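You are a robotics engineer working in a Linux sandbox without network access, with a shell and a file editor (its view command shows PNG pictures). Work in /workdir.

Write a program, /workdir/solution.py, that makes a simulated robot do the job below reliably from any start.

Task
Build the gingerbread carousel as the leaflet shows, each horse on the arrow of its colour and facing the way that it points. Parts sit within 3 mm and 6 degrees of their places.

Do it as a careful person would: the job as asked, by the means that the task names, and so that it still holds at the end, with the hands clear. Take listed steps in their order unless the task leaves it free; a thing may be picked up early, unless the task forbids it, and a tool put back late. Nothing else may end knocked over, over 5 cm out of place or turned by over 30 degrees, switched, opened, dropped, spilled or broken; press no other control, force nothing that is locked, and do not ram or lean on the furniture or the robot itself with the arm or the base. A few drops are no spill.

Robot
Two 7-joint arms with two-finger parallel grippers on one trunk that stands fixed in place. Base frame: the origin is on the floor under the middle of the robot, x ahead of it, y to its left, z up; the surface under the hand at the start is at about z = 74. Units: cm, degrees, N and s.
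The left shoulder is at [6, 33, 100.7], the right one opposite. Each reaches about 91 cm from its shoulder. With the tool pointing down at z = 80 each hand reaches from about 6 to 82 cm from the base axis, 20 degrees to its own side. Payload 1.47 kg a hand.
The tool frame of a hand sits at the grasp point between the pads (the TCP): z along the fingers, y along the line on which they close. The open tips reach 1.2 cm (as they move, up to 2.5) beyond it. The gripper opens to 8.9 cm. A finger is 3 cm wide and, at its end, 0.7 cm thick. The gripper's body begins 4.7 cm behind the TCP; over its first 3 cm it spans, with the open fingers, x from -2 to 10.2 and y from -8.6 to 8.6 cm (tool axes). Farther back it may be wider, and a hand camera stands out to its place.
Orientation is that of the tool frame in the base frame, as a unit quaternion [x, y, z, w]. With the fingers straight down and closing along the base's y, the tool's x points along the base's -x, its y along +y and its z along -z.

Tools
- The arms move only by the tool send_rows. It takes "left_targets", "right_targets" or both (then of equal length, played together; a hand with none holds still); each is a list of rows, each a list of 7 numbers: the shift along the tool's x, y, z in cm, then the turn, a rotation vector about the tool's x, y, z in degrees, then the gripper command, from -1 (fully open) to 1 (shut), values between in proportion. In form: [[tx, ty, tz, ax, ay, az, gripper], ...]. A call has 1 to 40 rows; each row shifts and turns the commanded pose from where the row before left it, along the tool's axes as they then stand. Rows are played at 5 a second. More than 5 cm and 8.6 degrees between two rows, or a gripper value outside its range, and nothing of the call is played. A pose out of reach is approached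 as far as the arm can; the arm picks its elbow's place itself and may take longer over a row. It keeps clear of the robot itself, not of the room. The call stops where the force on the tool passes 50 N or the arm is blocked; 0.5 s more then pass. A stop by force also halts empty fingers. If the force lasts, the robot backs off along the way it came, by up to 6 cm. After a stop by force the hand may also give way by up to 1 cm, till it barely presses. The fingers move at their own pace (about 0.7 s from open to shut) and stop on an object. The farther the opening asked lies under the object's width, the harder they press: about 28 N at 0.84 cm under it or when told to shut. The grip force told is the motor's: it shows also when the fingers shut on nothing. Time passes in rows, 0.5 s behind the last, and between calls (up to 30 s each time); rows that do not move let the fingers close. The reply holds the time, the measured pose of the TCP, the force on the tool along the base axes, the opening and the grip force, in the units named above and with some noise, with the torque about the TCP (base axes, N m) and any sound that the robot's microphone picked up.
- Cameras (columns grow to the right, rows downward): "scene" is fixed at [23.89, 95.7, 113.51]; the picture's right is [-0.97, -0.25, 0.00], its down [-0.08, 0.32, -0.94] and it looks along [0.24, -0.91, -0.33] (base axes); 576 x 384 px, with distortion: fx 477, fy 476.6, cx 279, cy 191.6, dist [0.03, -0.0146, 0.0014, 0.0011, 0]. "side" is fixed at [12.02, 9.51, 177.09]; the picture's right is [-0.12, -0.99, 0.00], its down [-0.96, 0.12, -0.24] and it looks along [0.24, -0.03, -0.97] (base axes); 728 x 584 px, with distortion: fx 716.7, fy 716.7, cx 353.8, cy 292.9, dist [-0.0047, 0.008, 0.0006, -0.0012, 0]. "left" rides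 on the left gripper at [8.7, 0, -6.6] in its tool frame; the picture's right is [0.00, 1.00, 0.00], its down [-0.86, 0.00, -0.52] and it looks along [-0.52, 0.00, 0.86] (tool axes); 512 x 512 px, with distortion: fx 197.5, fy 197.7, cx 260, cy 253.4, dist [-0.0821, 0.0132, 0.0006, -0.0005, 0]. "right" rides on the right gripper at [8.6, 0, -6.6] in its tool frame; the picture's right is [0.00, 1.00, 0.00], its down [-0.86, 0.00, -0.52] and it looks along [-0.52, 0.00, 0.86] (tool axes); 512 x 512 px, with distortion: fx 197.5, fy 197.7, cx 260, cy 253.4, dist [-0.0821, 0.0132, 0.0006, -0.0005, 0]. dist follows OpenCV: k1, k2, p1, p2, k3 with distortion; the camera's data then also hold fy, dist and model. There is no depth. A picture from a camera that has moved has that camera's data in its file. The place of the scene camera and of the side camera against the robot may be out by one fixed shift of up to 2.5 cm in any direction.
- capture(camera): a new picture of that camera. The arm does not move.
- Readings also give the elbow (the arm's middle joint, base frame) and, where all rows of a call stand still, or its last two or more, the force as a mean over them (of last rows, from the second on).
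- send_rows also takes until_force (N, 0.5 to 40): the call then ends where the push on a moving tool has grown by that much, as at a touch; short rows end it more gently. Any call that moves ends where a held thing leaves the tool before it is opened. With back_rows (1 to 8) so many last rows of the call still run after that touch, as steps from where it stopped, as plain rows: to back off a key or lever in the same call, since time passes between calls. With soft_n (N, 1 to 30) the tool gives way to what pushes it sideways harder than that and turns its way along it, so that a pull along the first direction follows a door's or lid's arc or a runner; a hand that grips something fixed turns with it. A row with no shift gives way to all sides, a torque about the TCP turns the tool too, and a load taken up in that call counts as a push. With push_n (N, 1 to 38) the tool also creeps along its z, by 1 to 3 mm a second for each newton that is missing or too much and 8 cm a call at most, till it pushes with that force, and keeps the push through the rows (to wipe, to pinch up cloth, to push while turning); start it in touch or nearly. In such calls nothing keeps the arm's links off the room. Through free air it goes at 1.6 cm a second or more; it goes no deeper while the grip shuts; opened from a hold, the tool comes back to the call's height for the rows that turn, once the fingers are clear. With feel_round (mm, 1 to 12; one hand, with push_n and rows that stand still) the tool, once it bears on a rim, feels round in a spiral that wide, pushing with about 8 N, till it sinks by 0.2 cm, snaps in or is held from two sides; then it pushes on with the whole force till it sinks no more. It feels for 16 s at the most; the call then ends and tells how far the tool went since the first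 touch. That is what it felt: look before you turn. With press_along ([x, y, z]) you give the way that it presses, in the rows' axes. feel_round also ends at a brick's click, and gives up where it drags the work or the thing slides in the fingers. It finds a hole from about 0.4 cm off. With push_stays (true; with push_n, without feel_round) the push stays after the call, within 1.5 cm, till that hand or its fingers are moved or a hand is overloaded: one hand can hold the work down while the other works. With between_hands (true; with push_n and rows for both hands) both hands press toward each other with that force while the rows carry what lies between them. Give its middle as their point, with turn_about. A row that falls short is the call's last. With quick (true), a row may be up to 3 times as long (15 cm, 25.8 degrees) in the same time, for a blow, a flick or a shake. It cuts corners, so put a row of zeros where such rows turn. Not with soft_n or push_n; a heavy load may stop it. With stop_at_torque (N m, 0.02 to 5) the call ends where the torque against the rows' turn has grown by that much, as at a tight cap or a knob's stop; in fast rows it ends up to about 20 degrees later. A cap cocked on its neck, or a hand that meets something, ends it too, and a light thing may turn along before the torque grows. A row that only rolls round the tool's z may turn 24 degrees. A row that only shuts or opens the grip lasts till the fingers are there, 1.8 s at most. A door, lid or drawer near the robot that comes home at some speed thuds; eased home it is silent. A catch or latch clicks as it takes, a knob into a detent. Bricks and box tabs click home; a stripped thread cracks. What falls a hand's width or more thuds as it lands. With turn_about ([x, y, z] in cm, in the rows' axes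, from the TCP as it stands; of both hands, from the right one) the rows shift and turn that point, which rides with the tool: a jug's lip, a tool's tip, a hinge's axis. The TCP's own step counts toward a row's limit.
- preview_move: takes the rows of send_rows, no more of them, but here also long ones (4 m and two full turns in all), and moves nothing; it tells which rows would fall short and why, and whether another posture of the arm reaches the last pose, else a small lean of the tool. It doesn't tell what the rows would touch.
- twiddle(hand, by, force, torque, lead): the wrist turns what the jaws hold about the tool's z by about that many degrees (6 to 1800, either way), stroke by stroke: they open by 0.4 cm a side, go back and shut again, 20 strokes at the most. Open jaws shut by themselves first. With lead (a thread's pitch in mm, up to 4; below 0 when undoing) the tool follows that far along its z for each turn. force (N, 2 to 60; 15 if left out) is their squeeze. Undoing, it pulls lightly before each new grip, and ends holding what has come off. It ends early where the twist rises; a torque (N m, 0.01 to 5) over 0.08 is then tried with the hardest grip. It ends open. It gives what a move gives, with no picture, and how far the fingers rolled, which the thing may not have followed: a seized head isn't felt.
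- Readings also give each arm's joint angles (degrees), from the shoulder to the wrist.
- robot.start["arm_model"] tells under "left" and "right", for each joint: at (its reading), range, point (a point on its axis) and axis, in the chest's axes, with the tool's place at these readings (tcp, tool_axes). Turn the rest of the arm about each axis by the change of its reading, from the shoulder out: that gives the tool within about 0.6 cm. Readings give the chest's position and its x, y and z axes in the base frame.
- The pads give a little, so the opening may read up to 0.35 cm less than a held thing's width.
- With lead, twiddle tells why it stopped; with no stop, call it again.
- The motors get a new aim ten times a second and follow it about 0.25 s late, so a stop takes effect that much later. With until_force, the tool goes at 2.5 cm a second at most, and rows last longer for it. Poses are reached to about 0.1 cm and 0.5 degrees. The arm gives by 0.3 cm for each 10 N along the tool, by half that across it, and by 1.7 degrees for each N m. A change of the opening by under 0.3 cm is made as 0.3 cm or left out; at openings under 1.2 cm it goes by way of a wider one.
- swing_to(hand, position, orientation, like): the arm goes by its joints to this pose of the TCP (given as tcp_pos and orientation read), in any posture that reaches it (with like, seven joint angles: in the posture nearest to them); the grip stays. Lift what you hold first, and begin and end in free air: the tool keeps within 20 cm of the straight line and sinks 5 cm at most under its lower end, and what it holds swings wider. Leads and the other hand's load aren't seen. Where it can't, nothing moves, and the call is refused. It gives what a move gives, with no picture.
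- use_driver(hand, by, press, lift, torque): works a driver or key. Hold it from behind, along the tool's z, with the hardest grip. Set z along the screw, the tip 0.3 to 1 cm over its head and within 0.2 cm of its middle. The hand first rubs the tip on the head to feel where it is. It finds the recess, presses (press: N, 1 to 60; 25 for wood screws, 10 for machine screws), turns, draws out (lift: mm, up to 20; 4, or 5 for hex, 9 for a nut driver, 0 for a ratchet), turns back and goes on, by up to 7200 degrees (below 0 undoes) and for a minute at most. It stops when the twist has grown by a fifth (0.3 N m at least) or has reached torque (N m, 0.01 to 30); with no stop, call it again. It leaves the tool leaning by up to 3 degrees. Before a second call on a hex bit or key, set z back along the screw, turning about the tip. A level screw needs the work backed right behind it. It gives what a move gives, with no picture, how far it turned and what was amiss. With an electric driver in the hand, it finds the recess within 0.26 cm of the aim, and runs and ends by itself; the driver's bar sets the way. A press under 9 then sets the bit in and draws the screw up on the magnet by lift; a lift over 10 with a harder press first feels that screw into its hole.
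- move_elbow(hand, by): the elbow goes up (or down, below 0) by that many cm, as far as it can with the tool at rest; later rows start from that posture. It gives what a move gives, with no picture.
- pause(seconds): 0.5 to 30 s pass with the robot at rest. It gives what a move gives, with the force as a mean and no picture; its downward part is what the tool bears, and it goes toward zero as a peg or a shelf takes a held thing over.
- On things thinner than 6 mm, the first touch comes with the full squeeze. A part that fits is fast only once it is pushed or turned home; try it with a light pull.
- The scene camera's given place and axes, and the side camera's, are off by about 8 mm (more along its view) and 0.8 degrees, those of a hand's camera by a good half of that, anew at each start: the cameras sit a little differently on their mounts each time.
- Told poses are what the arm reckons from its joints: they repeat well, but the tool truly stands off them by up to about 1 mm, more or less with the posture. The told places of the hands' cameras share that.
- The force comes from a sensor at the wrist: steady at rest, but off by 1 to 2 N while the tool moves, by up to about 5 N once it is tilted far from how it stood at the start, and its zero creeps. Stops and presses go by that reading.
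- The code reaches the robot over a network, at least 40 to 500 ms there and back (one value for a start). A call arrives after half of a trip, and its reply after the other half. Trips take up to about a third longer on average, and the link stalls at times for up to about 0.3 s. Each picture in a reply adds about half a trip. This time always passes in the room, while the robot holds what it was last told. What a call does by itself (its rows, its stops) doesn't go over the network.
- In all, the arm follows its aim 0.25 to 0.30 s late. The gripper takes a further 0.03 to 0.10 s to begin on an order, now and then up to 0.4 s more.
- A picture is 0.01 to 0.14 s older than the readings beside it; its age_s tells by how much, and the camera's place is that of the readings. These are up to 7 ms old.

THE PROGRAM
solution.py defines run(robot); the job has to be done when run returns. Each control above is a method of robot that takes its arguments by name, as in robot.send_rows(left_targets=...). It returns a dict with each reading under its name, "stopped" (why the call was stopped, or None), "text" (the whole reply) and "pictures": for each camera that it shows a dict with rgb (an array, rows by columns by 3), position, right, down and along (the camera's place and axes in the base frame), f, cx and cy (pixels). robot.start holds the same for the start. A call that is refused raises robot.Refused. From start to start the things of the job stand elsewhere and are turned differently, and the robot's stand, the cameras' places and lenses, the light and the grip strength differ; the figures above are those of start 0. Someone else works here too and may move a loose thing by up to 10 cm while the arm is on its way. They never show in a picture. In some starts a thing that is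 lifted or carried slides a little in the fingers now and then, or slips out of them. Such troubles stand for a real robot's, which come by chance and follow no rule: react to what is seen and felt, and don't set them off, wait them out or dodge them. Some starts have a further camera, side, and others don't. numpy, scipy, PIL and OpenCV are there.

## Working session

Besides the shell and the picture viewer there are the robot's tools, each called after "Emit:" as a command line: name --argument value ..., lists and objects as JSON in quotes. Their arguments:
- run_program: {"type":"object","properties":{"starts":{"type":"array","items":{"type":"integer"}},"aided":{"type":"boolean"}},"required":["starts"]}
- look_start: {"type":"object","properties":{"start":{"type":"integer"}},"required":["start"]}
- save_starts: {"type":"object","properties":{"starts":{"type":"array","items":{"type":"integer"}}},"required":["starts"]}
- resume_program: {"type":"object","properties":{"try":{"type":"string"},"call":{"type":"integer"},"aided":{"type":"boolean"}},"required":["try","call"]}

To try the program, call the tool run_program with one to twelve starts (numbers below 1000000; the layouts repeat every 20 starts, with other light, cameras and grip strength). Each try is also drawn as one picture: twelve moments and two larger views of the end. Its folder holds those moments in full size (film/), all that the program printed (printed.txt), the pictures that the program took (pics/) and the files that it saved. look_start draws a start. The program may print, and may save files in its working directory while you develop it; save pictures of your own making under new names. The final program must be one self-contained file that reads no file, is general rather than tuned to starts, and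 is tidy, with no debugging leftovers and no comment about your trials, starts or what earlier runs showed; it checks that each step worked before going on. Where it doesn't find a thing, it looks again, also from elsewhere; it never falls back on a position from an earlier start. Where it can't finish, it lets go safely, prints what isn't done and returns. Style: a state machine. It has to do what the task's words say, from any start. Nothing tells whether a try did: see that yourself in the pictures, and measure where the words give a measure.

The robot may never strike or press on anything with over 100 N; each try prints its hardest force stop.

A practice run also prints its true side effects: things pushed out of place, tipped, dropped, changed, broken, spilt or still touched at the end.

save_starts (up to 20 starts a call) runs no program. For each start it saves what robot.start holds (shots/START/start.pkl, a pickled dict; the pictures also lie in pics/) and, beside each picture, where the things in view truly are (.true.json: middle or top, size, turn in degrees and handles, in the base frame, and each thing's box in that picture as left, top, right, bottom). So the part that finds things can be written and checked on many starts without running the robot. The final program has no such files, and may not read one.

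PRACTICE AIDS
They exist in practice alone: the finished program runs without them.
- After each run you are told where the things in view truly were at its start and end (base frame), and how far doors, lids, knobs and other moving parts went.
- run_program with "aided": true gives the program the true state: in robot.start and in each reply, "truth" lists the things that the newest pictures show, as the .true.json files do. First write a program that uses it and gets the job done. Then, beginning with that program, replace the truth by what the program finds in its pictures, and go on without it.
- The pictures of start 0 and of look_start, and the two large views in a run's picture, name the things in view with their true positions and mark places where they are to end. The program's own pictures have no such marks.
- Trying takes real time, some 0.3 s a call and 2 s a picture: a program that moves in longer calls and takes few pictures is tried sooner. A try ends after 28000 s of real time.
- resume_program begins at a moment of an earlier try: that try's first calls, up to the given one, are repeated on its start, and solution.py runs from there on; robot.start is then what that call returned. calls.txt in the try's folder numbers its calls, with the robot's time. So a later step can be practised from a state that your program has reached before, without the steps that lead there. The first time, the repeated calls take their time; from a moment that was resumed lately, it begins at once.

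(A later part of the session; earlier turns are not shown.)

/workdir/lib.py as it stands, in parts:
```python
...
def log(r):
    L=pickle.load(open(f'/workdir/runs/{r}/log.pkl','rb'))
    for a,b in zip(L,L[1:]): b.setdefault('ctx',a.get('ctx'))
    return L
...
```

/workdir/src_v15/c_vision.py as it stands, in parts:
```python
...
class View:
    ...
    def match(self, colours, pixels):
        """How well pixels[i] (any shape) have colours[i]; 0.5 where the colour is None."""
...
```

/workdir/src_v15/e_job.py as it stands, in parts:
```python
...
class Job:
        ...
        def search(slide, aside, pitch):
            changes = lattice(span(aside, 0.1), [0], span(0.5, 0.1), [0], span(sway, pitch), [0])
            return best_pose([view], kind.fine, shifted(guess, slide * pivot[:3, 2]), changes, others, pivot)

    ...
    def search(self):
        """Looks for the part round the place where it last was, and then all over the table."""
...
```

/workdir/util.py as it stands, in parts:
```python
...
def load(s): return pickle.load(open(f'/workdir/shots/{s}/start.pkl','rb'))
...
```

```bash
cd /workdir; sed -n 470,912p src/e_job.py
```

```text
        self.part = part = next((part for part in waiting if part.pose is None and part.last is None), waiting[0])
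        self.misses, self.aside = 0, np.zeros(2)
        if part.pose is None:
            return self.search
        part.tries += 1
        if part.tries > 10:
            raise Mishap(f'the {part.kind.name} could not be taken to its seat')
        if part.pose[2, 2] < np.cos(np.radians(55 if part.kind.name == 'roof' else 22)):
            return self.plan_righting
        best = None
        for lean in (0, 10, 20, 30):
            cost, *plan = min(self.plans(lean), key=lambda plan: plan[0])
            if best is None or cost < best[0] - 2:
                best = cost, *plan, lean
            if best[0] < 12:
                break
        cost, arm, self.pick_yaw, self.place_yaw, self.lean = best
        if cost > 40:
            raise Mishap(f'there is no room to grip the {part.kind.name}')
        self.use(arm)
        self.jaws = part.kind.jaws
        return self.approach

    def approach(self):
        """Measures the part with the camera straight above it, and again with the fingers just over it."""
        arm, part, kind = self.arm, self.part, self.part.kind
        self.travel(pointing_down(part.pose[:3, 3], self.pick_yaw) @ pose(CAMERA * [-0.8, 0, 0]))
        arm.asked, views, others = self.jaws.clear, [arm.look()], self.shapes(but=part)
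        seen = self.refine(views[0], part)
        if seen is None:
            self.miss_part()
            self.spot(views)
            return self.choose
        self.pick_yaw += wrap(yaw_of(seen) - yaw_of(part.pose))
        over = shifted(kind.grip_pose(seen, self.pick_yaw, self.lean), seen[:3, 2] * (kind.height + 3.6 - kind.hold))
        part.pose = seen
        self.descend(over)
        views.append(arm.look())
        if Fit(views[1:], kind.model, seen, slack(0.15, 0.02), others).support < 0.4:
            if part.tries > 2:
                self.miss_part()
            return self.choose
        part.pose = Fit(views, kind.fine, with_spin(views[1:], kind, seen, others), slack(0.2, 0.06, yaw=8), others).pose
        self.pick = kind.grip_pose(part.pose, self.pick_yaw, self.lean)
        return self.take

    def miss_part(self):
        """The part isn't as it was seen. If that keeps happening, it may no longer stand upright on its level."""
        part = self.part
        if part.tries > 2 or part.last is not None:
            part.last = part.pose[:3, 3]
        part.pose = None

    def close_on_part(self):
        """Goes down to the grip and shuts the jaws. False if something is in the way or nothing is there."""
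        arm, part = self.arm, self.part
        reached = arm.lower(self.pick, 0.5 if part.last is None else 0.2, 4 if part.last is None else 3)
        if not reached and arm.tool[2, 3] < self.pick[2, 3] + 0.6:
            reached = arm.move((raised(arm.aim, 0.2), 0.2))
        if not (reached and arm.pinch(self.jaws)):
            arm.grip(self.jaws.clear)
            if part.tries > 1:
                self.miss_part()
            return False
        self.grasp = inverse(arm.tool) @ part.pose
        between_pads = apply(inverse(self.grasp), (0, 0, 1.5)) * [0, 0, 1]
        self.grasp[1, 3] -= apply(self.grasp, between_pads)[1]
        part.pose = None
        return True

    def take(self):
        return self.carry if self.close_on_part() else self.choose

    def holds(self):
        return self.arm.squeeze > 0.6

    def over_seat(self, height):
        """The tool's pose that holds the part at this height over the mouth of its seat."""
        tool = pointing_down((0, 0, 0), self.place_yaw, self.lean)
        mouth = raised(self.base @ self.part.seat, self.part.kind.sinks + height)
        return shifted(tool, (mouth - tool @ self.grasp)[:3, 3])

    def carry(self):
        """Lifts the part and takes it to where the camera sees its seat, with room under it for a slide in the fingers."""
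        arm, kind = self.arm, self.part.kind
        start, goal = arm.aim, self.over_seat(2.5)
        if kind.name == 'roof':
            goal = raised(goal @ pose((-12, 0, 0)), 3)
        points, way = self.obstacles(), goal[:2, 3] - start[:2, 3]
        along = np.clip((points[:, :2] - start[:2, 3]) @ way / (way @ way + 0.01), 0, 1)
        aside = np.linalg.norm(points[:, :2] - start[:2, 3] - along[:, None] * way, axis=1)
        axis = (arm.tool @ self.grasp)[:3, 2]
        hangs = max(kind.hold + 1.5, kind.height + 2 if kind.racked else 0) + kind.radius * np.hypot(*axis[:2])
        height = max(points[aside < kind.radius + 3.5, 2].max(initial=0) + hangs, goal[2, 3], start[2, 3] + kind.racked + 2,
                     points[aside < 13, 2].max(initial=0) - 1 + min(abs(self.lean), 30) / 8)
        drawn = shifted(start, (axis if axis[2] > 0.55 else np.array([0, 0, 1])) * (kind.sinks + 0.4))
        first, last = at_height(drawn, height), at_height(goal, height)
        arm.move((drawn, 0.5), (first, 2), *arm.level_way(first, last, 2))
        if self.holds():
            arm.lower(goal, 0.5, 3)
        return self.line_up

    # ---- seating a part

    def measure_grasp(self, view, others=()):
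        """Measures how the part sits in the fingers: it may have slid along its axis or pivoted between the pads."""
        kind = self.part.kind
        squeezed = view.tool @ np.diag([1, self.arm.opening / kind.jaws.widest if kind.soft else 1, 1, 1])
        pivot = view.tool @ pose((0, 0, 1.2)) @ turn('y', np.degrees(np.arctan2(-self.grasp[0, 2], -self.grasp[2, 2])))
        guess, sway = squeezed @ self.grasp, kind.sway if self.jaws is kind.jaws else 14

        def fit_near(T, sideways):
            return Fit([view], kind.fine, T, (sideways, 0.05, 0.3, 0.4, 2 if sway else 0.5, 1.5), others, pivot)

        def search(slide, aside, pitch):
            changes = lattice(span(aside, 0.1), [0], span(0.5, 0.1), [0], span(sway, pitch), [0])
            return best_pose([view], kind.fine, shifted(guess, slide * pivot[:3, 2]), changes, others, pivot)

        slides = np.arange(-0.5 if self.part.last is None else -1.5, min(kind.height - kind.tips, 4.2), 1.0)
        guesses = sorted((search(slide, 0, 1) for slide in slides), key=lambda entry: -entry[1])
        moved = max((fit_near(T, 0.06) for T, _ in guesses[:2]), key=lambda fit: fit.met)
        kept = Fit([view], kind.fine, guess, (0.05, 0.05, 0.04, 0.4, 0.5, 1.5), others, pivot)
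        fit = moved if moved.met > 1.08 * kept.met + 3 else kept
        if fit.support < 0.45:
            moved = fit_near(max((search(slide, 1.5, 3) for slide in slides), key=lambda entry: entry[1])[0], 0.3)
            fit = moved if moved.support > 0.5 else fit
        grasp = inverse(squeezed) @ fit.pose
        self.grasp = pose(grasp[:3, 3], Rotation.from_matrix(grasp[:3, :3]))
        view.others.append((kind.model, fit.pose))
        return fit.support

    def still_held(self, view):
        """Whether the part is in the fingers, by their force or else by the view."""
        before = self.grasp
        support = self.measure_grasp(view)
        return self.holds() or (support > 0.5 and np.linalg.norm((self.grasp - before)[:3, 3]) < 0.7)

    def count_miss(self, weight, reason):
        self.misses += weight
        if self.misses > 12:
            raise Mishap(reason)

    def line_up(self):
        """Measures the held part and its seat in one picture."""
        arm, base = self.arm, self.base
        view = arm.look()
        if not self.still_held(view):
            return self.lost
        self.seat = self.seat_in(view)
        if self.seat is None:
            self.count_miss(3, 'the carousel was not found')
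            arm.move((arm.within_reach(raised(arm.aim, 3)), 1.5))
            return self.line_up
        if apart(base, self.base) > 1:
            self.count_miss(1, 'the carousel does not stay in its place')
            return self.carry
        if apart(self.entry(), arm.aim) > 1 or self.miss()[2] < 1:
            height = arm.aim[2, 3] + max(0, 1.5 - self.miss()[2])
            arm.move((at_height(arm.aim, height), 0.5), (at_height(self.entry(), height), 1.5))
        return self.enter

    def entry(self):
        """The tool's pose that holds the part upright at the mouth of its seat."""
        kind, yaw = self.part.kind, yaw_of(self.arm.tool @ self.grasp)
        if kind.symmetry:
            yaw += (yaw_of(self.seat) - yaw + kind.symmetry / 2) % kind.symmetry - kind.symmetry / 2
        return upright(self.seat[:3, 3] + (0, 0, kind.sinks), yaw) @ inverse(self.grasp)

    def miss(self):
        """Where the held part's origin is, from the middle of its seat's mouth."""
        return (self.arm.tool @ self.grasp)[:3, 3] - self.seat[:3, 3] - (0, 0, self.part.kind.sinks)

    def enter(self):
        """Lowers the part a little way into its seat, and looks whether the rim has held it back or tipped it."""
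        arm, kind = self.arm, self.part.kind
        target, force = np.append(self.aside, 0.3), min(2.5 + 0.4 * self.misses, 4)
        free = arm.lower(raised(shifted(self.entry(), target), 0.2), 0.35, force)
        for gain in (0.8, 0.8, 0.5, 0.3):
            free = free and arm.lower(shifted(arm.aim, (target - self.miss()) * [gain, gain, 1]), 0.12, force)
            if np.linalg.norm((target - self.miss())[:2]) < 0.055:
                break
        free = free and arm.lower(raised(arm.aim, -0.6 - self.miss()[2]), 0.07, force)
        seen = self.measure_grasp(arm.look(), [(self.base_model[:1], self.base)] + self.shapes()) > 0.45
        tilt = tilt_of(arm.tool @ self.grasp)
        if seen and (free or self.misses > 1) and tilt < 6.5 and self.miss()[2] + kind.mate * np.sin(np.radians(tilt)) < -0.28:
            return self.sink
        if seen and self.miss()[2] < 0.3 - kind.sinks:
            return self.release
        return self.back_out

    def back_out(self):
        """Starts over from above. The next try aims toward the side that the rim held up, or else a little further round."""
        axis = (self.arm.tool @ self.grasp)[:3, 2]
        self.count_miss(1, f'the {self.part.kind.name} would not go into its seat')
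        if np.linalg.norm(axis[:2]) > 0.08:
            self.aside = 0.5 * self.aside - 0.08 * unit(axis[:2])
        else:
            self.aside = apply(turn('z', 137.5 * self.misses), (0.11 + 0.012 * self.misses, 0, 0))[:2]
        return self.carry

    def sink(self):
        arm, kind = self.arm, self.part.kind
        room = lowest_tip(arm.tool, arm.opening) - self.seat[2, 3] - kind.floor - 0.1
        arm.lower(raised(arm.aim, -min(self.miss()[2] + kind.sinks - 0.05, room)), 0.1, 2.5)
        return self.release

    def let_go(self):
        """Opens the jaws and lifts them off the part."""
        arm, part = self.arm, self.part
        T = arm.tool @ self.grasp
        if not part.kind.symmetry:
            part.seat = upright(part.seat[:3, 3], yaw_of(T) - yaw_of(self.base))
        arm.grip(self.jaws.clear)
        arm.move((at_height(arm.aim, max(apply(T, part.kind.points)[:, 2].max() + 4, arm.aim[2, 3] + 2)), 1.2))
        self.grasp = None
        return T

    def release(self):
        self.let_go()
        self.part.placed = True
        return self.check

    def check(self):
        part = self.part
        if self.is_seated(self.arm.look()):
            return self.choose
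        part.placed, part.last = False, (self.base @ part.seat)[:3, 3]
        return self.search

    # ---- a part that has strayed

    def lost(self):
        print(f'The {self.part.kind.name} has left the fingers.')
        self.part.last = self.let_go()[:3, 3]
        return self.search

    def search(self):
        """Looks for the part round the place where it last was, and then all over the table."""
        part, views = self.part, []
        if part.last is not None:
            below = np.append(part.last[:2], self.base[2, 3])
            views = self.views_round(below, self.free_height() - below[2])
            if apart(pose(below), self.base @ part.seat) < 4 and sum(map(self.is_seated, views)) > 1:
                part.placed = True
                return self.choose
            part.pose = self.hunt(views)
        for turn_of_hand in (0, 90, -90):
            for arm in sorted(self.arms, key=lambda arm: arm is not self.arm):
                if part.pose is None:
                    self.use(arm)
                    views += self.overview(turn_of_hand)
                    self.spot(views[-2:])
                    if part.pose is not None:
                        return self.choose
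            if part.pose is None:
                part.pose = self.hunt(views)
            if part.pose is not None:
                return self.inspect
        raise Mishap(f'the {part.kind.name} was not found')

    def inspect(self):
        """Measures a strayed part from close by."""
        part, kind = self.part, self.part.kind
        points = apply(part.pose, kind.points)
        part.last = middle = (points.min(0) + points.max(0)) / 2
        views = self.views_round(middle, points[:, 2].max() - middle[2] + 6)
        T = self.hunt(views, middle)
        if T is None:
            part.pose, part.tries = None, part.tries + 2
            if part.tries > 10:
                raise Mishap(f'the {kind.name} could not be measured')
            return self.search
        others = [(self.base_model[:1], self.base)] + self.shapes(but=part)
        middle = pose((0, 0, kind.height / 2))
        T = with_spin(views, kind, T, others)
        if kind.name == 'stick':
            T = with_ends(views, T, others)
        T = Fit(views, kind.fine, T, slack(0.2, 0.2, 3, 8), others, T @ middle).pose
        part.pose = levelled(T @ middle, (1, 2) if kind.flat else (2,), min(5, 25 / kind.height)) @ inverse(middle)
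        return self.choose

    def fallen_grips(self, T, points):
        """The grips on the present part as it lies at T, cheapest first."""
        kind, grips = self.part.kind, []
        by_edges = kind.flat and abs(T[2, 0]) < abs(T[2, 1])
        across = (T @ turn('y', -kind.slant))[:3, 0 if by_edges else 1]
        ahead = unit(np.cross(across, (0, 0, 1)) if kind.flat else T[:3, 2] * [1, 1, 0])
        ahead *= np.sign(ahead @ T[:3, 2])
        tilt = np.degrees(np.arctan2(ahead @ T[:3, 2], T[2, 2]))
        jaws, under = kind.edge_jaws if by_edges else kind.jaws, min(kind.girth - 0.12 + 0.8 * abs(T[2, 2]), 1.1)
        for waist, side, lean in lattice(kind.waists, (1, -1), (-55, -35, -20, 0, 20, 35)):
            tool = corner_grip(apply(T, (0, 0, waist)) - (0, 0, under), np.degrees(np.arctan2(*(side * ahead)[1::-1])), lean, jaws)
            back = np.clip(lean - side * tilt, *LEANS)
            back = back if abs(lean - side * tilt - back) <= (kind.rights or 3) else None
            extra = abs(lean) / 60 + (8 if back is None else abs(back) / 60)
            if apply(inverse(tool) @ T, kind.points)[:, 2].min() > PALM:
                grips += [Grip(self.cost(arm, tool, jaws, points) + extra, arm, T, tool, jaws, back) for arm in self.arms]
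        return sorted(grips, key=lambda grip: grip.cost)

    def resting(self, tool, grasp, place):
        """The tool, shifted so that the part in it comes to rest over a place on the board."""
        points = apply(tool @ grasp, self.part.kind.points)
        lowest = min(points[:, 2].min(), lowest_tip(tool, 1) - 0.12)
        return shifted(tool, place - (*(points.min(0) + points.max(0))[:2] / 2, lowest))

    def set_downs(self, grip, points):
        """Where a grip on a fallen part may set it down, upright or else lying better: (cost, tool's pose)."""
        _, arm, T, tool, jaws, back = grip
        kind, grasp, options = self.part.kind, inverse(tool) @ T, []
        if back is not None and kind.rights is None:
            seats = [self.base @ self.part.seat @ turn('z', yaw) @ inverse(grasp) for yaw in (0, 180)]
            return [(self.cost(arm, seat, jaws, points), seat) for seat in seats]
        places, things = apply(self.board, BOARD_PLACES), self.obstacles(but=self.part)
        room = np.array([np.min(np.linalg.norm(things[:, :2] - place[:2], axis=1) - 0.3 * np.minimum(things[:, 2] - place[2], 13))
                         for place in places])
        reach = np.linalg.norm(places[:, :2] - arm.shoulder[:2, 3], axis=1)
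        worth = np.minimum(room, 5) - np.maximum(abs(reach - 45) - 8, 0) / 5 - np.linalg.norm(places - tool[:3, 3], axis=1) / 40
        for _ in range(5):
            place = places[worth.argmax()]
            worth[np.linalg.norm(places - place, axis=1) < 6] = -np.inf
            for yaw in range(0, 360, 30):
                put = self.resting(pointing_down(place, yaw, pitch_of(tool) if back is None else back), grasp, place)
                lying = apply(put @ grasp, np.linspace((0, 0, 0), (0, 0, kind.height), 5))
                gap = np.linalg.norm(things[:, None, :2] - lying[:, :2], axis=2).min() - kind.radius
                cost = self.cost(arm, put, jaws, points) + 8 * max(0, 2 - gap)
                if back is None:
                    cost += 2 * self.fallen_grips(put @ grasp, points)[0].cost if cost < 15 else 20
                options.append((cost, put))
        return options

    def plan_righting(self):
        """Chooses a grip on a fallen part and the place to set it down."""
        part, points, best, least = self.part, self.surroundings(), None, 55
        grips = self.fallen_grips(part.pose, points)
        if part.kind.name == 'stick' and tilt_of(part.pose) > 70:
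            grips = sorted(grips + self.fallen_grips(part.pose @ part.kind.flip, points), key=lambda grip: grip.cost)
        for grip in [grip for grip in grips if grip.cost < 32 and grip.arm.reaches(grip.tool)][:5]:
            if grip.cost < least:
                options = sorted(self.set_downs(grip, points), key=lambda option: option[0])
                cost, put = next((option for option in options[:6] if grip.arm.reaches(option[1])), (np.inf, None))
                if grip.cost + cost < least:
                    best, least, self.put = grip, grip.cost + cost, put
        if best is None or part.kind.name == 'roof':
            return self.put_off
        _, arm, part.pose, self.pick, self.jaws, self.lean = best
        self.use(arm)
        return self.pick_up

    def put_off(self):
        """Lets the other parts of the same step go first, since they may be what is in the way."""
        part = self.part
        others = [other for other in self.parts if other.kind.height == part.kind.height and other.last is None and not other.placed]
        if not others:
            raise Mishap(f'the {part.kind.name} lies where it cannot be picked up')
        self.parts.remove(part)
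        self.parts.insert(self.parts.index(others[-1]) + 1, part)
        part.last, part.pose = apply(part.pose, (0, 0, part.kind.height / 2)), None
        return self.choose

    def pick_up(self):
        arm, part, kind = self.arm, self.part, self.part.kind
        self.travel(self.pick)
        arm.asked = self.jaws.clear
        self.descend(raised(self.pick, apply(part.pose, kind.points)[:, 2].max() + 0.8 - lowest_tip(self.pick, arm.asked)))
        part.last = self.pick[:3, 3]
        if not self.close_on_part():
            part.pose = None
            return self.search
        arm.move((raised(arm.aim, 1), 0.3), (raised(arm.aim, 3), 1))
        if not self.holds():
            return self.lost
        view = arm.look()
        fit = Fit([view], kind.fine, view.tool @ self.grasp, (0.1, 0.1, 0.1, 3, 2, 3), pivot=view.tool @ pose((0, 0, 2)))
        if fit.support > 0.5:
            self.grasp = inverse(view.tool) @ fit.pose
        self.place_yaw = yaw_of(self.put)
        return self.carry if self.lean is not None and kind.rights is None else self.set_down

    def set_down(self):
        """Turns the part that was picked up and puts it on a free place of the board."""
        arm, part, kind = self.arm, self.part, self.part.kind
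        height = self.free_height() + max(0, self.put[2, 3] - self.board[2, 3] - BOARD - 3.3)
        arm.move((arm.within_reach(at_height(arm.aim, height)), 2))
        arm.swing(arm.within_reach(at_height(self.put, height)))
        arm.move((at_height(self.put, height - 4), 2))
        if not arm.lower(raised(self.put, 3)):
            raise Mishap(f'there is no room to set the {kind.name} down')
        if not self.holds():
            return self.lost
        self.measure_grasp(arm.look())
        T = arm.tool @ self.grasp
        tool = levelled(T, (2,), 12 + kind.slant) @ inverse(self.grasp) if self.lean is not None else arm.aim
        put = self.resting(tool, self.grasp, np.append(apply(T, kind.points).mean(0)[:2], self.board[2, 3] + BOARD))
        arm.move((raised(put, 1), 0.7))
        arm.lower(put, 0.1, 2.5)
        T = self.let_go()
        part.last = T[:3, 3]
        if self.lean is None:
            part.pose = T
            return self.inspect
        part.pose = upright((*T[:2, 3], self.board[2, 3] + BOARD), yaw_of(T))
        return self.choose

    # ---- the end

    def finish(self):
        for arm in self.arms:
            self.park(arm)

    def give_up(self):
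        """Lays a held part down where it was taken, and takes the hands away."""
        print('Not done:', ', '.join(part.kind.name for part in self.parts if not part.placed) or 'the carousel')
        arm = self.arm
        if self.grasp is not None:
            first, last = (at_height(T, self.free_height() + self.part.kind.hold - 3) for T in (arm.aim, self.pick))
            arm.move((raised(arm.aim, 2), 0.5), (first, 2), *arm.level_way(first, last, 2))
            arm.lower(self.pick, 0.4, 3)
            self.let_go()
        return self.finish if self.base is not None else None


def list_parts(colours):
    """The parts in the leaflet's order."""
    seats = [(horse_kind(colour), raised(slot, -1.6)) for colour, slot in zip(colours, SLOTS)]
    seats += [(KINDS['column'], pose((0, 0, -1.6)))] + [(KINDS['stick'], raised(HOLES[k], -1.6)) for k in (1, 2, 0, 3, 4)]
    seats += [(KINDS['roof'], pose((0, 0, 8.0)))] + [(KINDS['gumdrop'], raised(hole, 8.85)) for hole in HOLES]
    seats += [(KINDS['cone'], pose((0, 0, 8.85))), (KINDS['star'], upright((0, 0, 12.85), 90))]
    return [Part(kind, seat) for kind, seat in seats]


def calibration_stations(arm, base):
    """Poses of the tool from which its camera sees the base from different sides and distances."""
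    inward, heading, stations = unit((arm.shoulder - base)[:3, 3] * [1, 1, 0]), arm.heading(base), []
    for yaw, pitch, roll, back, height in ((120, 0, 0, 6, 26.6), (50, 0, 25, 6, 26.6), (0, -12, 0, 12, 29.6),
                                           (-50, 0, -25, 6, 26.6), (-160, 25, 0, 0, 26.6)):
        tool = pointing_down((0, 0, 0), heading + arm.sign * yaw, pitch, -arm.sign * roll)
        sight = apply(tool, (-0.25, 0, 0.97))
        stations.append(shifted(tool, base[:3, 3] + sight * height / sight[2] - apply(tool, CAMERA) + back * inward))
    return stations + [pointing_down(base[:3, 3] + (0, 0, 8), heading + arm.sign * yaw) @ pose((-2, 0, 0)) for yaw in (-110, 50)]


def run(robot):
    Job(robot).run()
```

```bash
cd /workdir; for d in runs/042_* runs/047_*; do echo $d; awk '/== approach roof -> take/{p=1} p&&/ take /{print} /== take roof/{p=0}' $d/trace.txt | grep '^#' | sed -E 's/\[[^]]*\] e\([^)]*\) F\[[^]]*\]//' | cut -c1-110 | tail -n +2; done 2>&1 | head -150
```

```text
runs/042_start88
awk: fatal: cannot open file `runs/042_start88/trace.txt' for reading: No such file or directory
runs/042_start89
awk: fatal: cannot open file `runs/042_start89/trace.txt' for reading: No such file or directory
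runs/042_start90
awk: fatal: cannot open file `runs/042_start90/trace.txt' for reading: No such file or directory
runs/042_start91
awk: fatal: cannot open file `runs/042_start91/trace.txt' for reading: No such file or directory
runs/042_start92
awk: fatal: cannot open file `runs/042_start92/trace.txt' for reading: No such file or directory
runs/042_start93
awk: fatal: cannot open file `runs/042_start93/trace.txt' for reading: No such file or directory
runs/042_start94
awk: fatal: cannot open file `runs/042_start94/trace.txt' for reading: No such file or directory
runs/042_start95
awk: fatal: cannot open file `runs/042_start95/trace.txt' for reading: No such file or directory
runs/042_start96
awk: fatal: cannot open file `runs/042_start96/trace.txt' for reading: No such file or directory
runs/042_start97
awk: fatal: cannot open file `runs/042_start97/trace.txt' for reading: No such file or directory
runs/042_start98
awk: fatal: cannot open file `runs/042_start98/trace.txt' for reading: No such file or directory
runs/042_start99
awk: fatal: cannot open file `runs/042_start99/trace.txt' for reading: No such file or directory
runs/047_start102
runs/047_start108
runs/047_start109
runs/047_start110
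runs/047_start111
runs/047_start112
runs/047_start113
runs/047_start114
runs/047_start115
runs/047_start116
runs/047_start117
runs/047_start118
```

```bash
cd /workdir; cat lib.py | head -60; cat mk.sh; cat t.py; python - <<'E'
import pickle
L=pickle.load(open('runs/047_start116/log.pkl','rb'))
print(type(L), len(L))
for e in L:
    if isinstance(e,dict) and e.get('n') in (285,286,287,288):
        print({k:(v if k not in('reply',) else v.get('text')) for k,v in e.items() if k in('n','args','reply','name','kw')})
print(L[0].keys() if isinstance(L[0],dict) else L[0])
E
```

```text
import glob,pickle,sys,time
for _f in sorted(glob.glob('/workdir/src/*.py')): exec(compile(open(_f).read(),_f,'exec'))
from util import save,up,grid,load,truth
np.set_printoptions(precision=3,suppress=True,linewidth=200)
def log(r):
    L=pickle.load(open(f'/workdir/runs/{r}/log.pkl','rb'))
    for a,b in zip(L,L[1:]): b.setdefault('ctx',a.get('ctx'))
    return L
def show(fit,k=4,i=0,pad=14,size=None):
    c=fit.contours[i]; uv=c.view.project(apply(fit.pose,c.points))
    if not len(uv): return np.zeros((10,10,3),np.uint8)
    lo=np.maximum(uv.min(0)-pad,0).astype(int); hi=(uv.max(0)+pad).astype(int)
    if size: k=size/(hi-lo).max()
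    im=up(c.view.rgb[lo[1]:hi[1],lo[0]:hi[0]].clip(0,255).astype(np.uint8),k)
    e=c.errors(fit.pose)
    for p,w,ee in zip(uv,c.weight,e):
        q=((p-lo+.5)*k-.5)
        cv2.circle(im,(int(round(q[0])),int(round(q[1]))),1,(0,255,0) if w>.2 and abs(ee)<.7 else (0,0,255) if w<=.2 else (255,0,255),-1)
    return im
def flat(view,T,w,h,res):
    u=(np.arange(int(w/res))-int(w/res)//2)*res; v=(np.arange(int(h/res))-int(h/res)//2)*res
    P=apply(T,np.stack(np.broadcast_arrays(u[None,:],-v[:,None],0*u[None,:]),-1))
    uv=view.project(P).astype(np.float32)
    return cv2.remap(view.rgb,uv[...,0],uv[...,1],cv2.INTER_CUBIC).clip(0,255).astype(np.uint8)
def view_of(p):
    c=p['cam']; m=p['ctx']['mounts'][c]; v=View(p,m[0],m[1],m[2]); rd=p['read']
    v.tool=pose(rd[c+'_tcp_pos']+m[3],Rotation.from_quat(rd[c+'_orientation'])); v.others=[(hand_model(rd[c+'_opening']),v.tool)]; v.open_rows=307; return v
def drawn(p,names=None,size=420,pad=16,whole=False):
    v=view_of(p); fs=[f for f in p.get('fits',[]) if (names is None or f['name'] in names) and len(f['uv'])]
    if fs and not whole:
        uv=np.vstack([f['uv'] for f in fs]); lo=np.maximum(uv.min(0)-pad,0).astype(int); hi=np.minimum(uv.max(0)+pad,512).astype(int)
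    else: lo,hi=np.array([0,0]),np.array([512,420])
    k=size/(hi-lo).max(); im=up((255*(v.rgb[lo[1]:hi[1],lo[0]:hi[0]]/240).clip(0,1)**.8).astype(np.uint8),k)
    for f in fs:
        for q,w,e in zip(f['uv'],f['w'],f['e']):
            q=(q-lo+.5)*k-.5; cv2.circle(im,(int(round(q[0])),int(round(q[1]))),1,(0,255,0) if w>.2 and abs(e)<.9 else (0,0,255) if w<=.2 else (255,0,255),-1)
    cv2.putText(im,f"{p['n']} {p['tag'][:14]}",(2,12),0,.45,(255,255,0)); return im
def byn(L): return {p['n']:p for p in L}
# sh mk.sh [run n state [extra.py]]
cd /workdir; cat src/*.py dev.py devrun.py > solution.py
if [ -n "$2" ]; then python -c "
import pickle,zlib,base64
S=pickle.load(open('runs/$1/states.pkl','rb'))[$2,'$3']
print('STATE=',base64.b64encode(zlib.compress(pickle.dumps(S))))" >> solution.py; fi
[ -f extra.py ] && cat extra.py >> solution.py
python -c "import ast;ast.parse(open('solution.py').read())"
from lib import *
import copy,tracemalloc
exec(open('devrun.py').read())
class R: 
    start=pickle.load(open('shots/4/start.pkl','rb')); Refused=Exception
def job_at(p):
    r=R(); r.start=dict(R.start); job=restore(r,copy.deepcopy(p['ctx']['before'])); job.arm.readings.update(p['read']); return job
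import lib
def groups(r,name):
    """runs of pictures taken by one search/inspect state"""
    out=[]
    for p in log(r):
        if p['tag'] in('search '+name,'inspect '+name):
            k=(p['tag'],p['ctx']['before']['n'])
            if not out or out[-1][0]!=k: out.append((k,[]))
            out[-1][1].append(p)
    return out
<class 'list'> 101
dict_keys(['position', 'right', 'down', 'along', 'f', 'cx', 'cy', 'fy', 'dist', 'model', 'age_s', 'rgb', 'tag', 'cam', 'n', 'read', 'fits', 'ctx'])
```

```bash
cd /workdir; for d in runs/047_*; do echo $d; awk '/== approach roof -> take/{p=1} p&&/^#/{print} /== take roof/{p=0}' $d/trace.txt | sed -E 's/\[[^]]*\] e\([^)]*\) F\[[^]]*\]//' | cut -c1-200 | tail -n +2; done 2>&1 | head -150; sed -n 283,291p runs/047_start116/calls.txt | cut -c1-400
```

```text
runs/047_start102
runs/047_start108
#320 t685.5 [take roof] send_rows left 1   o4.05 g0.1  
#321 t687.6 [take roof] send_rows left 2   o3.77 g22.5  
runs/047_start109
#287 t649.9 [take roof] send_rows left 1   o4.0 g0.2  
#288 t651.6 [take roof] send_rows left 2   o3.97 g3.1  
runs/047_start110
#287 t610.6 [take roof] send_rows left 1   o4.03 g0.2  
#288 t612.1 [take roof] send_rows left 2   o3.95 g1.7  
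#289 t613.6 [take roof] send_rows left 2   o3.95 g1.8  
#290 t615.1 [take roof] send_rows left 2   o3.95 g1.8  
#291 t616.6 [take roof] send_rows left 2   o3.95 g2.4  
#292 t618.1 [take roof] send_rows left 2   o3.95 g2.2  
#293 t619.6 [take roof] send_rows left 2   o3.95 g1.7  
#294 t621.0 [take roof] send_rows left 2   o3.95 g1.7  
#295 t622.2 [take roof] send_rows left 2   o3.95 g2.1  
runs/047_start111
#290 t695.1 [take roof] send_rows left 1   o4.0 g0.1  
#291 t696.9 [take roof] send_rows left 2   o3.92 g3.0  
runs/047_start112
#279 t641.6 [take roof] send_rows left 1   o4.05 g0.1  
#280 t643.2 [take roof] send_rows left 2   o3.95 g3.4  
runs/047_start113
#315 t672.0 [take roof] send_rows left 1   o4.0 g0.7  
#316 t673.3 [take roof] send_rows left 2   o3.95 g2.5  
#317 t674.6 [take roof] send_rows left 2   o3.95 g2.5  
#318 t676.2 [take roof] send_rows left 2   o3.95 g2.9  
runs/047_start114
#297 t637.6 [take roof] send_rows left 1   o4.0 g0.1  
#298 t639.1 [take roof] send_rows left 2   o3.92 g4.2  
runs/047_start115
#303 t657.1 [take roof] send_rows left 1   o4.0 g0.3  
#304 t658.6 [take roof] send_rows left 2   o3.92 g3.0  
runs/047_start116
#285 t574.0 [take roof] send_rows left 1   o4.04 g0.1  
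#286 t576.1 [take roof] send_rows left 2   o4.49 g0.0  
#287 t577.5 [take roof] send_rows left 2   o3.92 g2.5  
#288 t579.4 [take roof] send_rows left 2   o3.72 g21.6 stopped in row 2 (left hand): the held thing left the tool; the commanded p 
runs/047_start117
#291 t579.4 [take roof] send_rows left 1   o4.03 g0.1  
#292 t580.7 [take roof] send_rows left 2   o3.95 g2.3  
#293 t582.6 [take roof] send_rows left 2   o3.91 g1.6  
#294 t583.8 [take roof] send_rows left 2   o3.91 g2.8  
runs/047_start118
#294 t615.8 [take roof] send_rows left 1   o4.07 g0.7  
#295 t617.3 [take roof] send_rows left 2   o3.96 g1.9  
#296 t618.7 [take roof] send_rows left 2   o3.96 g2.0  
#297 t620.2 [take roof] send_rows left 2   o3.96 g2.3  
#298 t621.6 [take roof] send_rows left 2   o3.96 g2.7  
#299 t623.1 [take roof] send_rows left 2   o3.96 g1.6  
#300 t624.6 [take roof] send_rows left 2   o3.96 g2.8  
283 568.8 s capture
284 573.1 s send_rows
285 574.0 s send_rows
286 576.1 s send_rows
287 577.5 s send_rows
288 579.4 s send_rows
289 585.0 s send_rows
290 586.0 s send_rows
291 586.0 s capture
```

```bash
cd /workdir; ls runs | sed 's/_start.*//' | sort | uniq -c | tr '\n' ' '; echo; python - <<'E'
import glob,re
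# all roof pinches: last opening & force; and number of back_outs for roof
for f in sorted(glob.glob('runs/0[2-4]*_start*/trace.txt')):
    t=open(f).read().split('\n')
    for i,l in enumerate(t):
        if l.startswith('== take roof -> carry'):
            j=i-1; seq=[]
            while t[j].startswith('#'):
                m=re.search(r'o([\d.]+) g([\d.]+)',t[j]); seq.append(m.group(1)+'/'+m.group(2)+('!' if 'left the tool' in t[j] else '')); j-=1
            nb=sum(1 for x in t if x.startswith('== back_out roof'))
            print(f.split('/')[1],nb,' '.join(seq[::-1][1:]))
E
```

```text
      1 002       1 003       1 004       2 005       1 006       3 007       4 008       1 009       1 010       1 011       1 012       1 013       1 014       1 015       1 016       1 017       1 018       1 019       1 020       1 021       1 022       1 023       1 024       1 025       1 026       1 027       1 028       1 029       2 030       4 031      12 032      12 033      12 034       1 035      12 036      10 037       1 038       1 039       1 040       1 041      12 042       1 043       8 044       1 045       1 046      12 047 
021_start0 0 4.04/0.1 3.89/6.3
022_start1 0 4.08/0.6 3.91/2.9
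023_start22 0 4.0/0.6 3.92/2.9
024_start23 0 4.0/0.1 3.92/3.1
029_start24 0 4.03/0.1 3.92/2.6 3.92/3.0
030_start25 0 3.99/0.4 3.92/3.2
031_start26 0 4.05/0.2 3.88/2.1 3.92/2.7! 3.92/3.2
031_start27 0 4.05/0.1 3.95/2.6 3.92/2.0 3.92/2.2 3.92/2.4 3.92/2.6 3.92/2.8
031_start28 0 4.04/0.0 3.96/2.3 3.92/2.9
031_start29 0 4.0/0.8 3.92/3.0
032_start30 0 4.05/0.1 3.91/2.6 3.91/3.5
032_start31 0 4.07/0.0 3.92/4.0
032_start32 0 4.0/0.4 3.92/3.2
032_start33 0 4.0/0.3 3.92/3.0
032_start34 0 4.0/0.0 3.92/3.4
032_start35 0 4.03/0.1 3.95/2.8
032_start36 0 4.0/0.3 3.92/3.5
032_start37 0 4.03/0.0 4.81/0.3 3.93/2.7 3.93/2.6 3.93/3.4
032_start38 0 4.0/0.4 3.96/2.0 3.96/2.3 3.96/2.6 3.96/1.8 3.96/2.2 3.96/2.3 3.96/2.3 3.96/2.4
032_start39 0 4.0/0.7 3.92/3.2
032_start40 0 4.08/0.7 3.94/1.0 3.94/1.8 3.94/1.6 3.94/2.3 3.94/2.3 3.94/1.8 3.94/2.4 3.94/1.9
032_start41 0 4.0/0.0 3.92/3.4
033_start45 0 4.04/0.1 3.96/2.7 3.92/2.2 3.92/2.6 3.92/3.4
034_start54 0 4.0/0.3 3.92/3.3
034_start55 0 4.03/0.1 3.96/2.5 3.91/2.8
034_start58 0 4.0/0.2 3.92/3.3
034_start59 0 4.02/0.8 3.94/3.3
034_start61 0 4.0/0.0 3.92/3.5
034_start62 0 4.01/0.3 3.91/3.8
034_start63 0 4.05/0.1 3.72/21.7
034_start64 0 4.06/0.7 3.94/1.4! 3.94/3.0
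036_start66 0 4.0/0.0 3.92/3.4
036_start67 0 4.03/0.1 3.91/2.6 3.91/3.4
036_start68 0 4.03/0.1 3.97/2.3 3.91/2.9
036_start69 0 4.03/0.1 3.92/2.8
036_start70 0 4.01/0.9 3.91/3.3
036_start71 0 4.0/0.1 3.91/2.7 3.88/4.0
036_start72 0 4.03/0.0 4.8/0.2 3.91/2.2! 3.91/3.4
036_start73 0 4.03/0.0 3.97/3.0
036_start74 0 4.03/0.8 3.88/3.4
036_start75 0 4.0/0.4 3.92/3.7
036_start76 0 4.04/0.2 3.92/3.4
036_start77 0 4.03/0.1 3.97/2.5 3.97/2.1 3.97/2.6 3.92/2.2 3.97/2.3 3.92/2.0 3.92/2.4 3.92/1.7
037_start78 13 4.07/0.2 3.93/3.8
037_start78 13 3.99/0.0 3.89/3.0
037_start80 0 4.03/0.0 3.97/3.0
037_start82 0 4.08/0.1 3.91/3.1
037_start83 0 4.0/0.7 3.97/2.6 3.97/2.0 3.97/1.9 3.97/2.2 3.97/2.0 3.97/2.2 3.97/1.8 3.97/2.5
037_start84 0 4.05/0.3 4.55/0.0 3.91/3.8
037_start85 0 4.03/0.0 3.96/2.8
037_start86 0 4.05/0.5 4.79/0.9 4.59/0.1 4.39/0.0 4.22/0.1 4.08/0.1 3.94/2.4 4.01/0.9 3.94/1.9
041_start78 0 4.07/0.1 3.93/4.4
043_start78 0 3.99/0.2 3.93/3.9
044_start100 0 4.04/0.1 3.96/2.8
044_start100 0 4.04/0.5 3.96/2.2 3.96/3.2
044_start101 0 4.01/0.9 3.91/2.8
044_start101 0 4.01/0.5 3.91/3.4
044_start103 0 4.04/0.8 3.96/3.1
044_start103 0 4.04/0.1 3.96/3.2
044_start104 0 4.03/0.1 3.92/2.6 3.92/3.1
044_start104 0 4.0/0.7 3.92/3.2
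044_start106 0 4.05/0.3 3.96/2.9
044_start107 0 4.0/0.1 3.9/2.5 3.9/2.7 3.9/3.0
044_start107 0 4.0/0.1 3.97/2.9
047_start108 0 4.05/0.1 3.77/22.5
047_start109 0 4.0/0.2 3.97/3.1
047_start110 0 4.03/0.2 3.95/1.7 3.95/1.8 3.95/1.8 3.95/2.4 3.95/2.2 3.95/1.7 3.95/1.7 3.95/2.1
047_start111 0 4.0/0.1 3.92/3.0
047_start112 0 4.05/0.1 3.95/3.4
047_start113 0 4.0/0.7 3.95/2.5 3.95/2.5 3.95/2.9
047_start114 0 4.0/0.1 3.92/4.2
047_start115 0 4.0/0.3 3.92/3.0
047_start116 13 4.04/0.1 4.49/0.0 3.92/2.5 3.72/21.6!
047_start117 0 4.03/0.1 3.95/2.3 3.91/1.6 3.91/2.8
047_start118 0 4.07/0.7 3.96/1.9 3.96/2.0 3.96/2.3 3.96/2.7 3.96/1.6 3.96/2.8
```

```bash
cd /workdir; cut -c1-210 runs/047_start102/trace.txt | grep -v '^ *fit' | tail -n +38 | cut -c1-150 | head -90; grep -c 'fit' runs/047_start102/trace.txt
```

```text
#58 t197.8 [search stick] swing_to right 0  [47.72, -17.43, 102.45] e(12.06 -12.09 0.04) F[0.1, -0.1, 0.5] o8.87 g0.1  
#60 t202.2 [search stick] swing_to right 0  [35.09, -33.38, 108.42] e(-12.57 -16.04 6.01) F[-0.1, -0.2, 0.5] o8.87 g0.1  
#61 t207.0 [search stick] swing_to left 0  [35.59, 30.75, 102.5] e(0.60 -27.94 -5.95) F[0.5, 0.0, 0.0] o8.87 g0.0  
#63 t210.3 [search stick] swing_to left 0  [47.52, 42.59, 102.46] e(11.94 11.90 0.01) F[0.1, 0.1, 0.0] o8.87 g0.0  
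#65 t246.3 [search stick] swing_to left 0  [35.58, 30.66, 102.46] e(-12.00 -12.03 0.01) F[-0.1, 0.4, 0.3] o8.87 g0.2  
#67 t249.6 [search stick] swing_to left 0  [47.63, 42.6, 102.45] e(12.05 11.91 0.00) F[0.2, 0.3, 0.3] o8.87 g0.1  
#69 t253.9 [search stick] swing_to left 0  [34.98, 58.63, 108.42] e(-12.60 15.94 5.97) F[-0.1, 0.3, -0.1] o8.87 g0.1  
#70 t257.7 [search stick] swing_to right 0  [35.66, -5.37, 102.37] e(0.60 27.97 -6.04) F[0.1, 0.1, 0.2] o8.87 g0.2  
#72 t261.0 [search stick] swing_to right 0  [47.61, -17.24, 102.44] e(11.95 -11.90 0.03) F[-0.2, 0.1, 0.4] o8.87 g0.1  
   MISHAP the stick was not found
== search stick -> give_up n 73 cpu 345.5 [('yellow horse', ([2.9, -22.8], -180)), ('purple horse', ([2.9, -28.0], -1)), ('pink horse', ([2.9, -33.2],
== give_up stick -> finish n 73 cpu 0.0 
#74 t295.9 [finish stick] swing_to right 0  [35.1, -33.31, 108.42] e(-12.56 -15.97 6.01) F[0.0, 0.3, 0.4] o8.87 g0.0  
== finish stick -> None n 74 cpu 0.0 
45
```

```bash
cd /workdir; python - <<'E'
import glob,re
for f in sorted(glob.glob('runs/0[3-4]*_start*/trace.txt')):
    out=[]
    for l in open(f):
        m=re.match(r'#(\d+) t\S+ \[(\w+) ([\w ]+)\].* o([\d.]+) g([\d.]+)',l)
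        if m and float(m.group(5))>9 and m.group(3) in('roof','gumdrop','cone','star','column') : out.append((m.group(1),m.group(2),m.group(3),m.group(4),m.group(5)))
    if out: print(f.split('/')[1],len(out),out[:3])
E
cat src/c_vision.py | sed -n 1,140p
```

```text
034_start55 1 [('580', 'enter', 'gumdrop', '2.16', '20.3')]
034_start63 1 [('318', 'take', 'roof', '3.72', '21.7')]
047_start108 1 [('321', 'take', 'roof', '3.77', '22.5')]
047_start116 110 [('288', 'take', 'roof', '3.72', '21.6'), ('289', 'carry', 'roof', '3.64', '18.4'), ('290', 'carry', 'roof', '3.64', '18.2')]
# ------------------------------------------------------------------------------------ vision

# Hue (middle, half width) and the least and greatest saturation of each colour.
COLOURS = {
    'brown': (22, 8, 0.52, 1.1), 'tan': (35, 6, 0.49, 0.8), 'wafer': (34, 6, 0.25, 0.8), 'yellow': (52, 12, 0.40, 1.1),
    'green': (125, 35, 0.27, 1.1), 'blue': (213, 25, 0.30, 1.1), 'purple': (275, 28, 0.25, 1.1),
    'pink': (333, 20, 0.25, 0.66), 'red': (0, 13, 0.40, 1.1), 'rosy': (0, 13, 0.17, 1.1), 'white': (0, 360, -1, 0.25),
}
LOOKALIKES = {'rosy': ('candy', 'pink', 'purple', 'blue'), 'pink': ('candy', 'pink'), 'wafer': ('tan',)}


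def ramp(values, width):
    return np.clip(0.5 + values / width, 0, 1)


def colour_cast(rgb):
    """The tint that the camera gives to white, from the palest of the picture's bright places."""
    pixels = cv2.resize(rgb[:300], None, fx=0.25, fy=0.25, interpolation=cv2.INTER_AREA).reshape(-1, 3) + 1
    value = pixels.max(1)
    pixels = pixels[(value >= min(np.percentile(value, 40), 200)) & (value < 255)]
    paleness = pixels.min(1) / pixels.max(1)
    pixels = pixels[paleness >= np.percentile(paleness, 75)]
    return np.median(pixels / pixels.mean(1, keepdims=True), axis=0)


class View:
    """One picture. mount is the camera's true pose against the one that the robot tells."""

    def __init__(self, picture, mount=np.eye(4), offset=(0, 0, 0), cast=None):
        axes = np.c_[picture['right'], picture['down'], picture['along']]
        self.told = pose(np.add(picture['position'], offset), Rotation.from_matrix(axes))
        self.pose = self.told @ mount
        self.focal = np.array([picture['f'], picture.get('fy', picture['f'])])
        self.middle = np.array([picture['cx'], picture['cy']])
        self.distortion = picture.get('dist', np.zeros(5))
        rgb = np.asarray(picture['rgb'], np.float32)
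        self.cast = colour_cast(rgb) if cast is None else cast
        self.rgb = (rgb / self.cast * 215 / np.percentile(rgb.max(2), 88)).astype(np.float32)
        self.masks, self.others, self.open_rows = {}, [], len(self.rgb)

    @property
    def eye(self):
        return self.pose[:3, 3]

    def project(self, points):
        local = (points - self.eye) @ self.pose[:3, :3]
        x, y = np.moveaxis(local[..., :2] / np.maximum(local[..., 2:], 1e-3), -1, 0)
        k1, k2, p1, p2, k3 = self.distortion
        r = np.minimum(x * x + y * y, 5.0)
        gain = 1 + r * (k1 + r * (k2 + r * k3))
        bent = np.stack([x * gain + 2 * p1 * x * y + p2 * (r + 2 * x * x),
                         y * gain + 2 * p2 * x * y + p1 * (r + 2 * y * y)], -1)
        return bent * self.focal + self.middle

    def shows(self, pixels, margin=4):
        return np.all((pixels > margin) & (pixels < np.array(self.rgb.shape[1::-1]) - 1 - margin), -1)

    def mask(self, colour):
        """How well each pixel has the colour, from 0 to 1."""
        if colour not in self.masks:
            hsv = cv2.cvtColor(cv2.GaussianBlur(self.rgb, (0, 0), 0.6) / 255, cv2.COLOR_RGB2HSV)
            hue, saturation, value = np.moveaxis(hsv, -1, 0)
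            if colour == 'dark':
                mask = ramp(0.27 - value, 0.2)
            elif colour == 'striped':
                red, green, blue = np.moveaxis(cv2.GaussianBlur(self.rgb, (0, 0), 1.2) + 25, -1, 0)
                mask = ramp(np.log(red * blue / green ** 2) - 0.06, 0.08) * ramp(red / blue - 1.05, 0.1) * ramp(25 - abs(wrap(hue)), 10)
                mask = cv2.morphologyEx(mask, cv2.MORPH_CLOSE, cv2.getStructuringElement(cv2.MORPH_ELLIPSE, (9, 9)))
            elif colour == 'candy':
                mask = np.maximum(self.mask('red'), self.mask('white'))
            else:
                middle, half, least, most = COLOURS[colour]
                mask = (ramp(half - abs(wrap(hue - middle)), 0.5 * half) * ramp(saturation - least, 0.12)
                        * ramp(most - saturation, 0.12) * ramp(value - (0.25 if colour == 'white' else 0.08), 0.08))
            self.masks[colour] = mask.astype(np.float32)
        return self.masks[colour]

    def match(self, colours, pixels):
        """How well pixels[i] (any shape) have colours[i]; 0.5 where the colour is None."""
        result = np.full(pixels.shape[:-1], 0.5)
        for colour in set(colours) - {None}:
            rows = colours == colour
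            result[rows] = sample(self.mask(colour), pixels[rows])
        return result


def sample(image, pixels):
    return map_coordinates(image, [pixels[..., 1], pixels[..., 0]], order=1)


def first_hit(model, eye, rays):
    """For each ray, the index of the first piece of the model that it meets (-1: none), and how far."""
    ranges = np.array([piece.ranges(eye, rays) for piece in model] + [np.full(len(rays), 1e6)])
    index = ranges.argmin(0)
    return np.where(index == len(model), -1, index), ranges.min(0)


def in_sight(view, points, others):
    """Which points the view sees past its own hand and these other (model, pose) pairs."""
    seen = np.ones(len(points), bool)
    for model, T in [*others, *view.others]:
        eye, local = apply(inverse(T), view.eye), apply(inverse(T), points)
        seen &= first_hit(model, eye, unit(local - eye))[1] > np.linalg.norm(local - eye, axis=1) - 0.3
    return seen


class Contour:
    """The edges of a model that a view should show, in the model's frame.

    others lists further (model, pose) pairs that may stand in the way.
    """

    def __init__(self, view, model, T, others=(), spacing=1.5):
        eye = apply(inverse(T), view.eye)
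        self.view, self.pixel = view, np.linalg.norm(eye - model[0].centre) / view.focal[0]
        lines = [(i, *piece.outline(eye, spacing * self.pixel)) for i, piece in enumerate(model) if not piece.mute]
        owner = np.concatenate([np.full(len(points), i) for i, points, _ in lines])
        points, outward = (np.vstack([line[k] for line in lines]) for k in (1, 2))
        colours = np.array([piece.colour for piece in model] + ['none'], object)
        depth = np.linalg.norm(points - eye, axis=1)
        inner, _ = first_hit(model, eye, unit(points - 0.7 * self.pixel * outward - eye))
        keep = (inner == owner) & view.shows(view.project(apply(T, points)))
        probes = unit(points + 0.7 * self.pixel * outward - eye)
        outer, outer_depth = first_hit(model, eye, probes)
        keep &= (colours[outer] != colours[owner]) & (outer_depth > depth - 1.0)
        for side in (-2, 2):
            keep &= in_sight(view, apply(T, points + side * self.pixel * outward), others)
        self.points, self.outward, self.colours = points[keep], outward[keep], colours[owner][keep]

    def contrast(self, poses, margin=1.5):
        """For each pose, the sum over the edges of how much more of their colour lies inside than outside."""
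        sides = self.points[:, None] + np.array([-1, 1])[:, None] * margin * self.pixel * self.outward[:, None]
        scores = []
        for batch in np.array_split(poses, len(poses) // 50 + 1):
            world = np.moveaxis(sides.reshape(-1, 3) @ batch[:, :3, :3].swapaxes(1, 2) + batch[:, None, :3, 3], 0, 1)
            match = self.view.match(self.colours, self.view.project(world).reshape(len(sides), 2, len(batch), 2))
            scores.append((match[:, 0] - match[:, 1]).sum(0))
        return np.concatenate(scores)

    def seek(self, T, reach):
```

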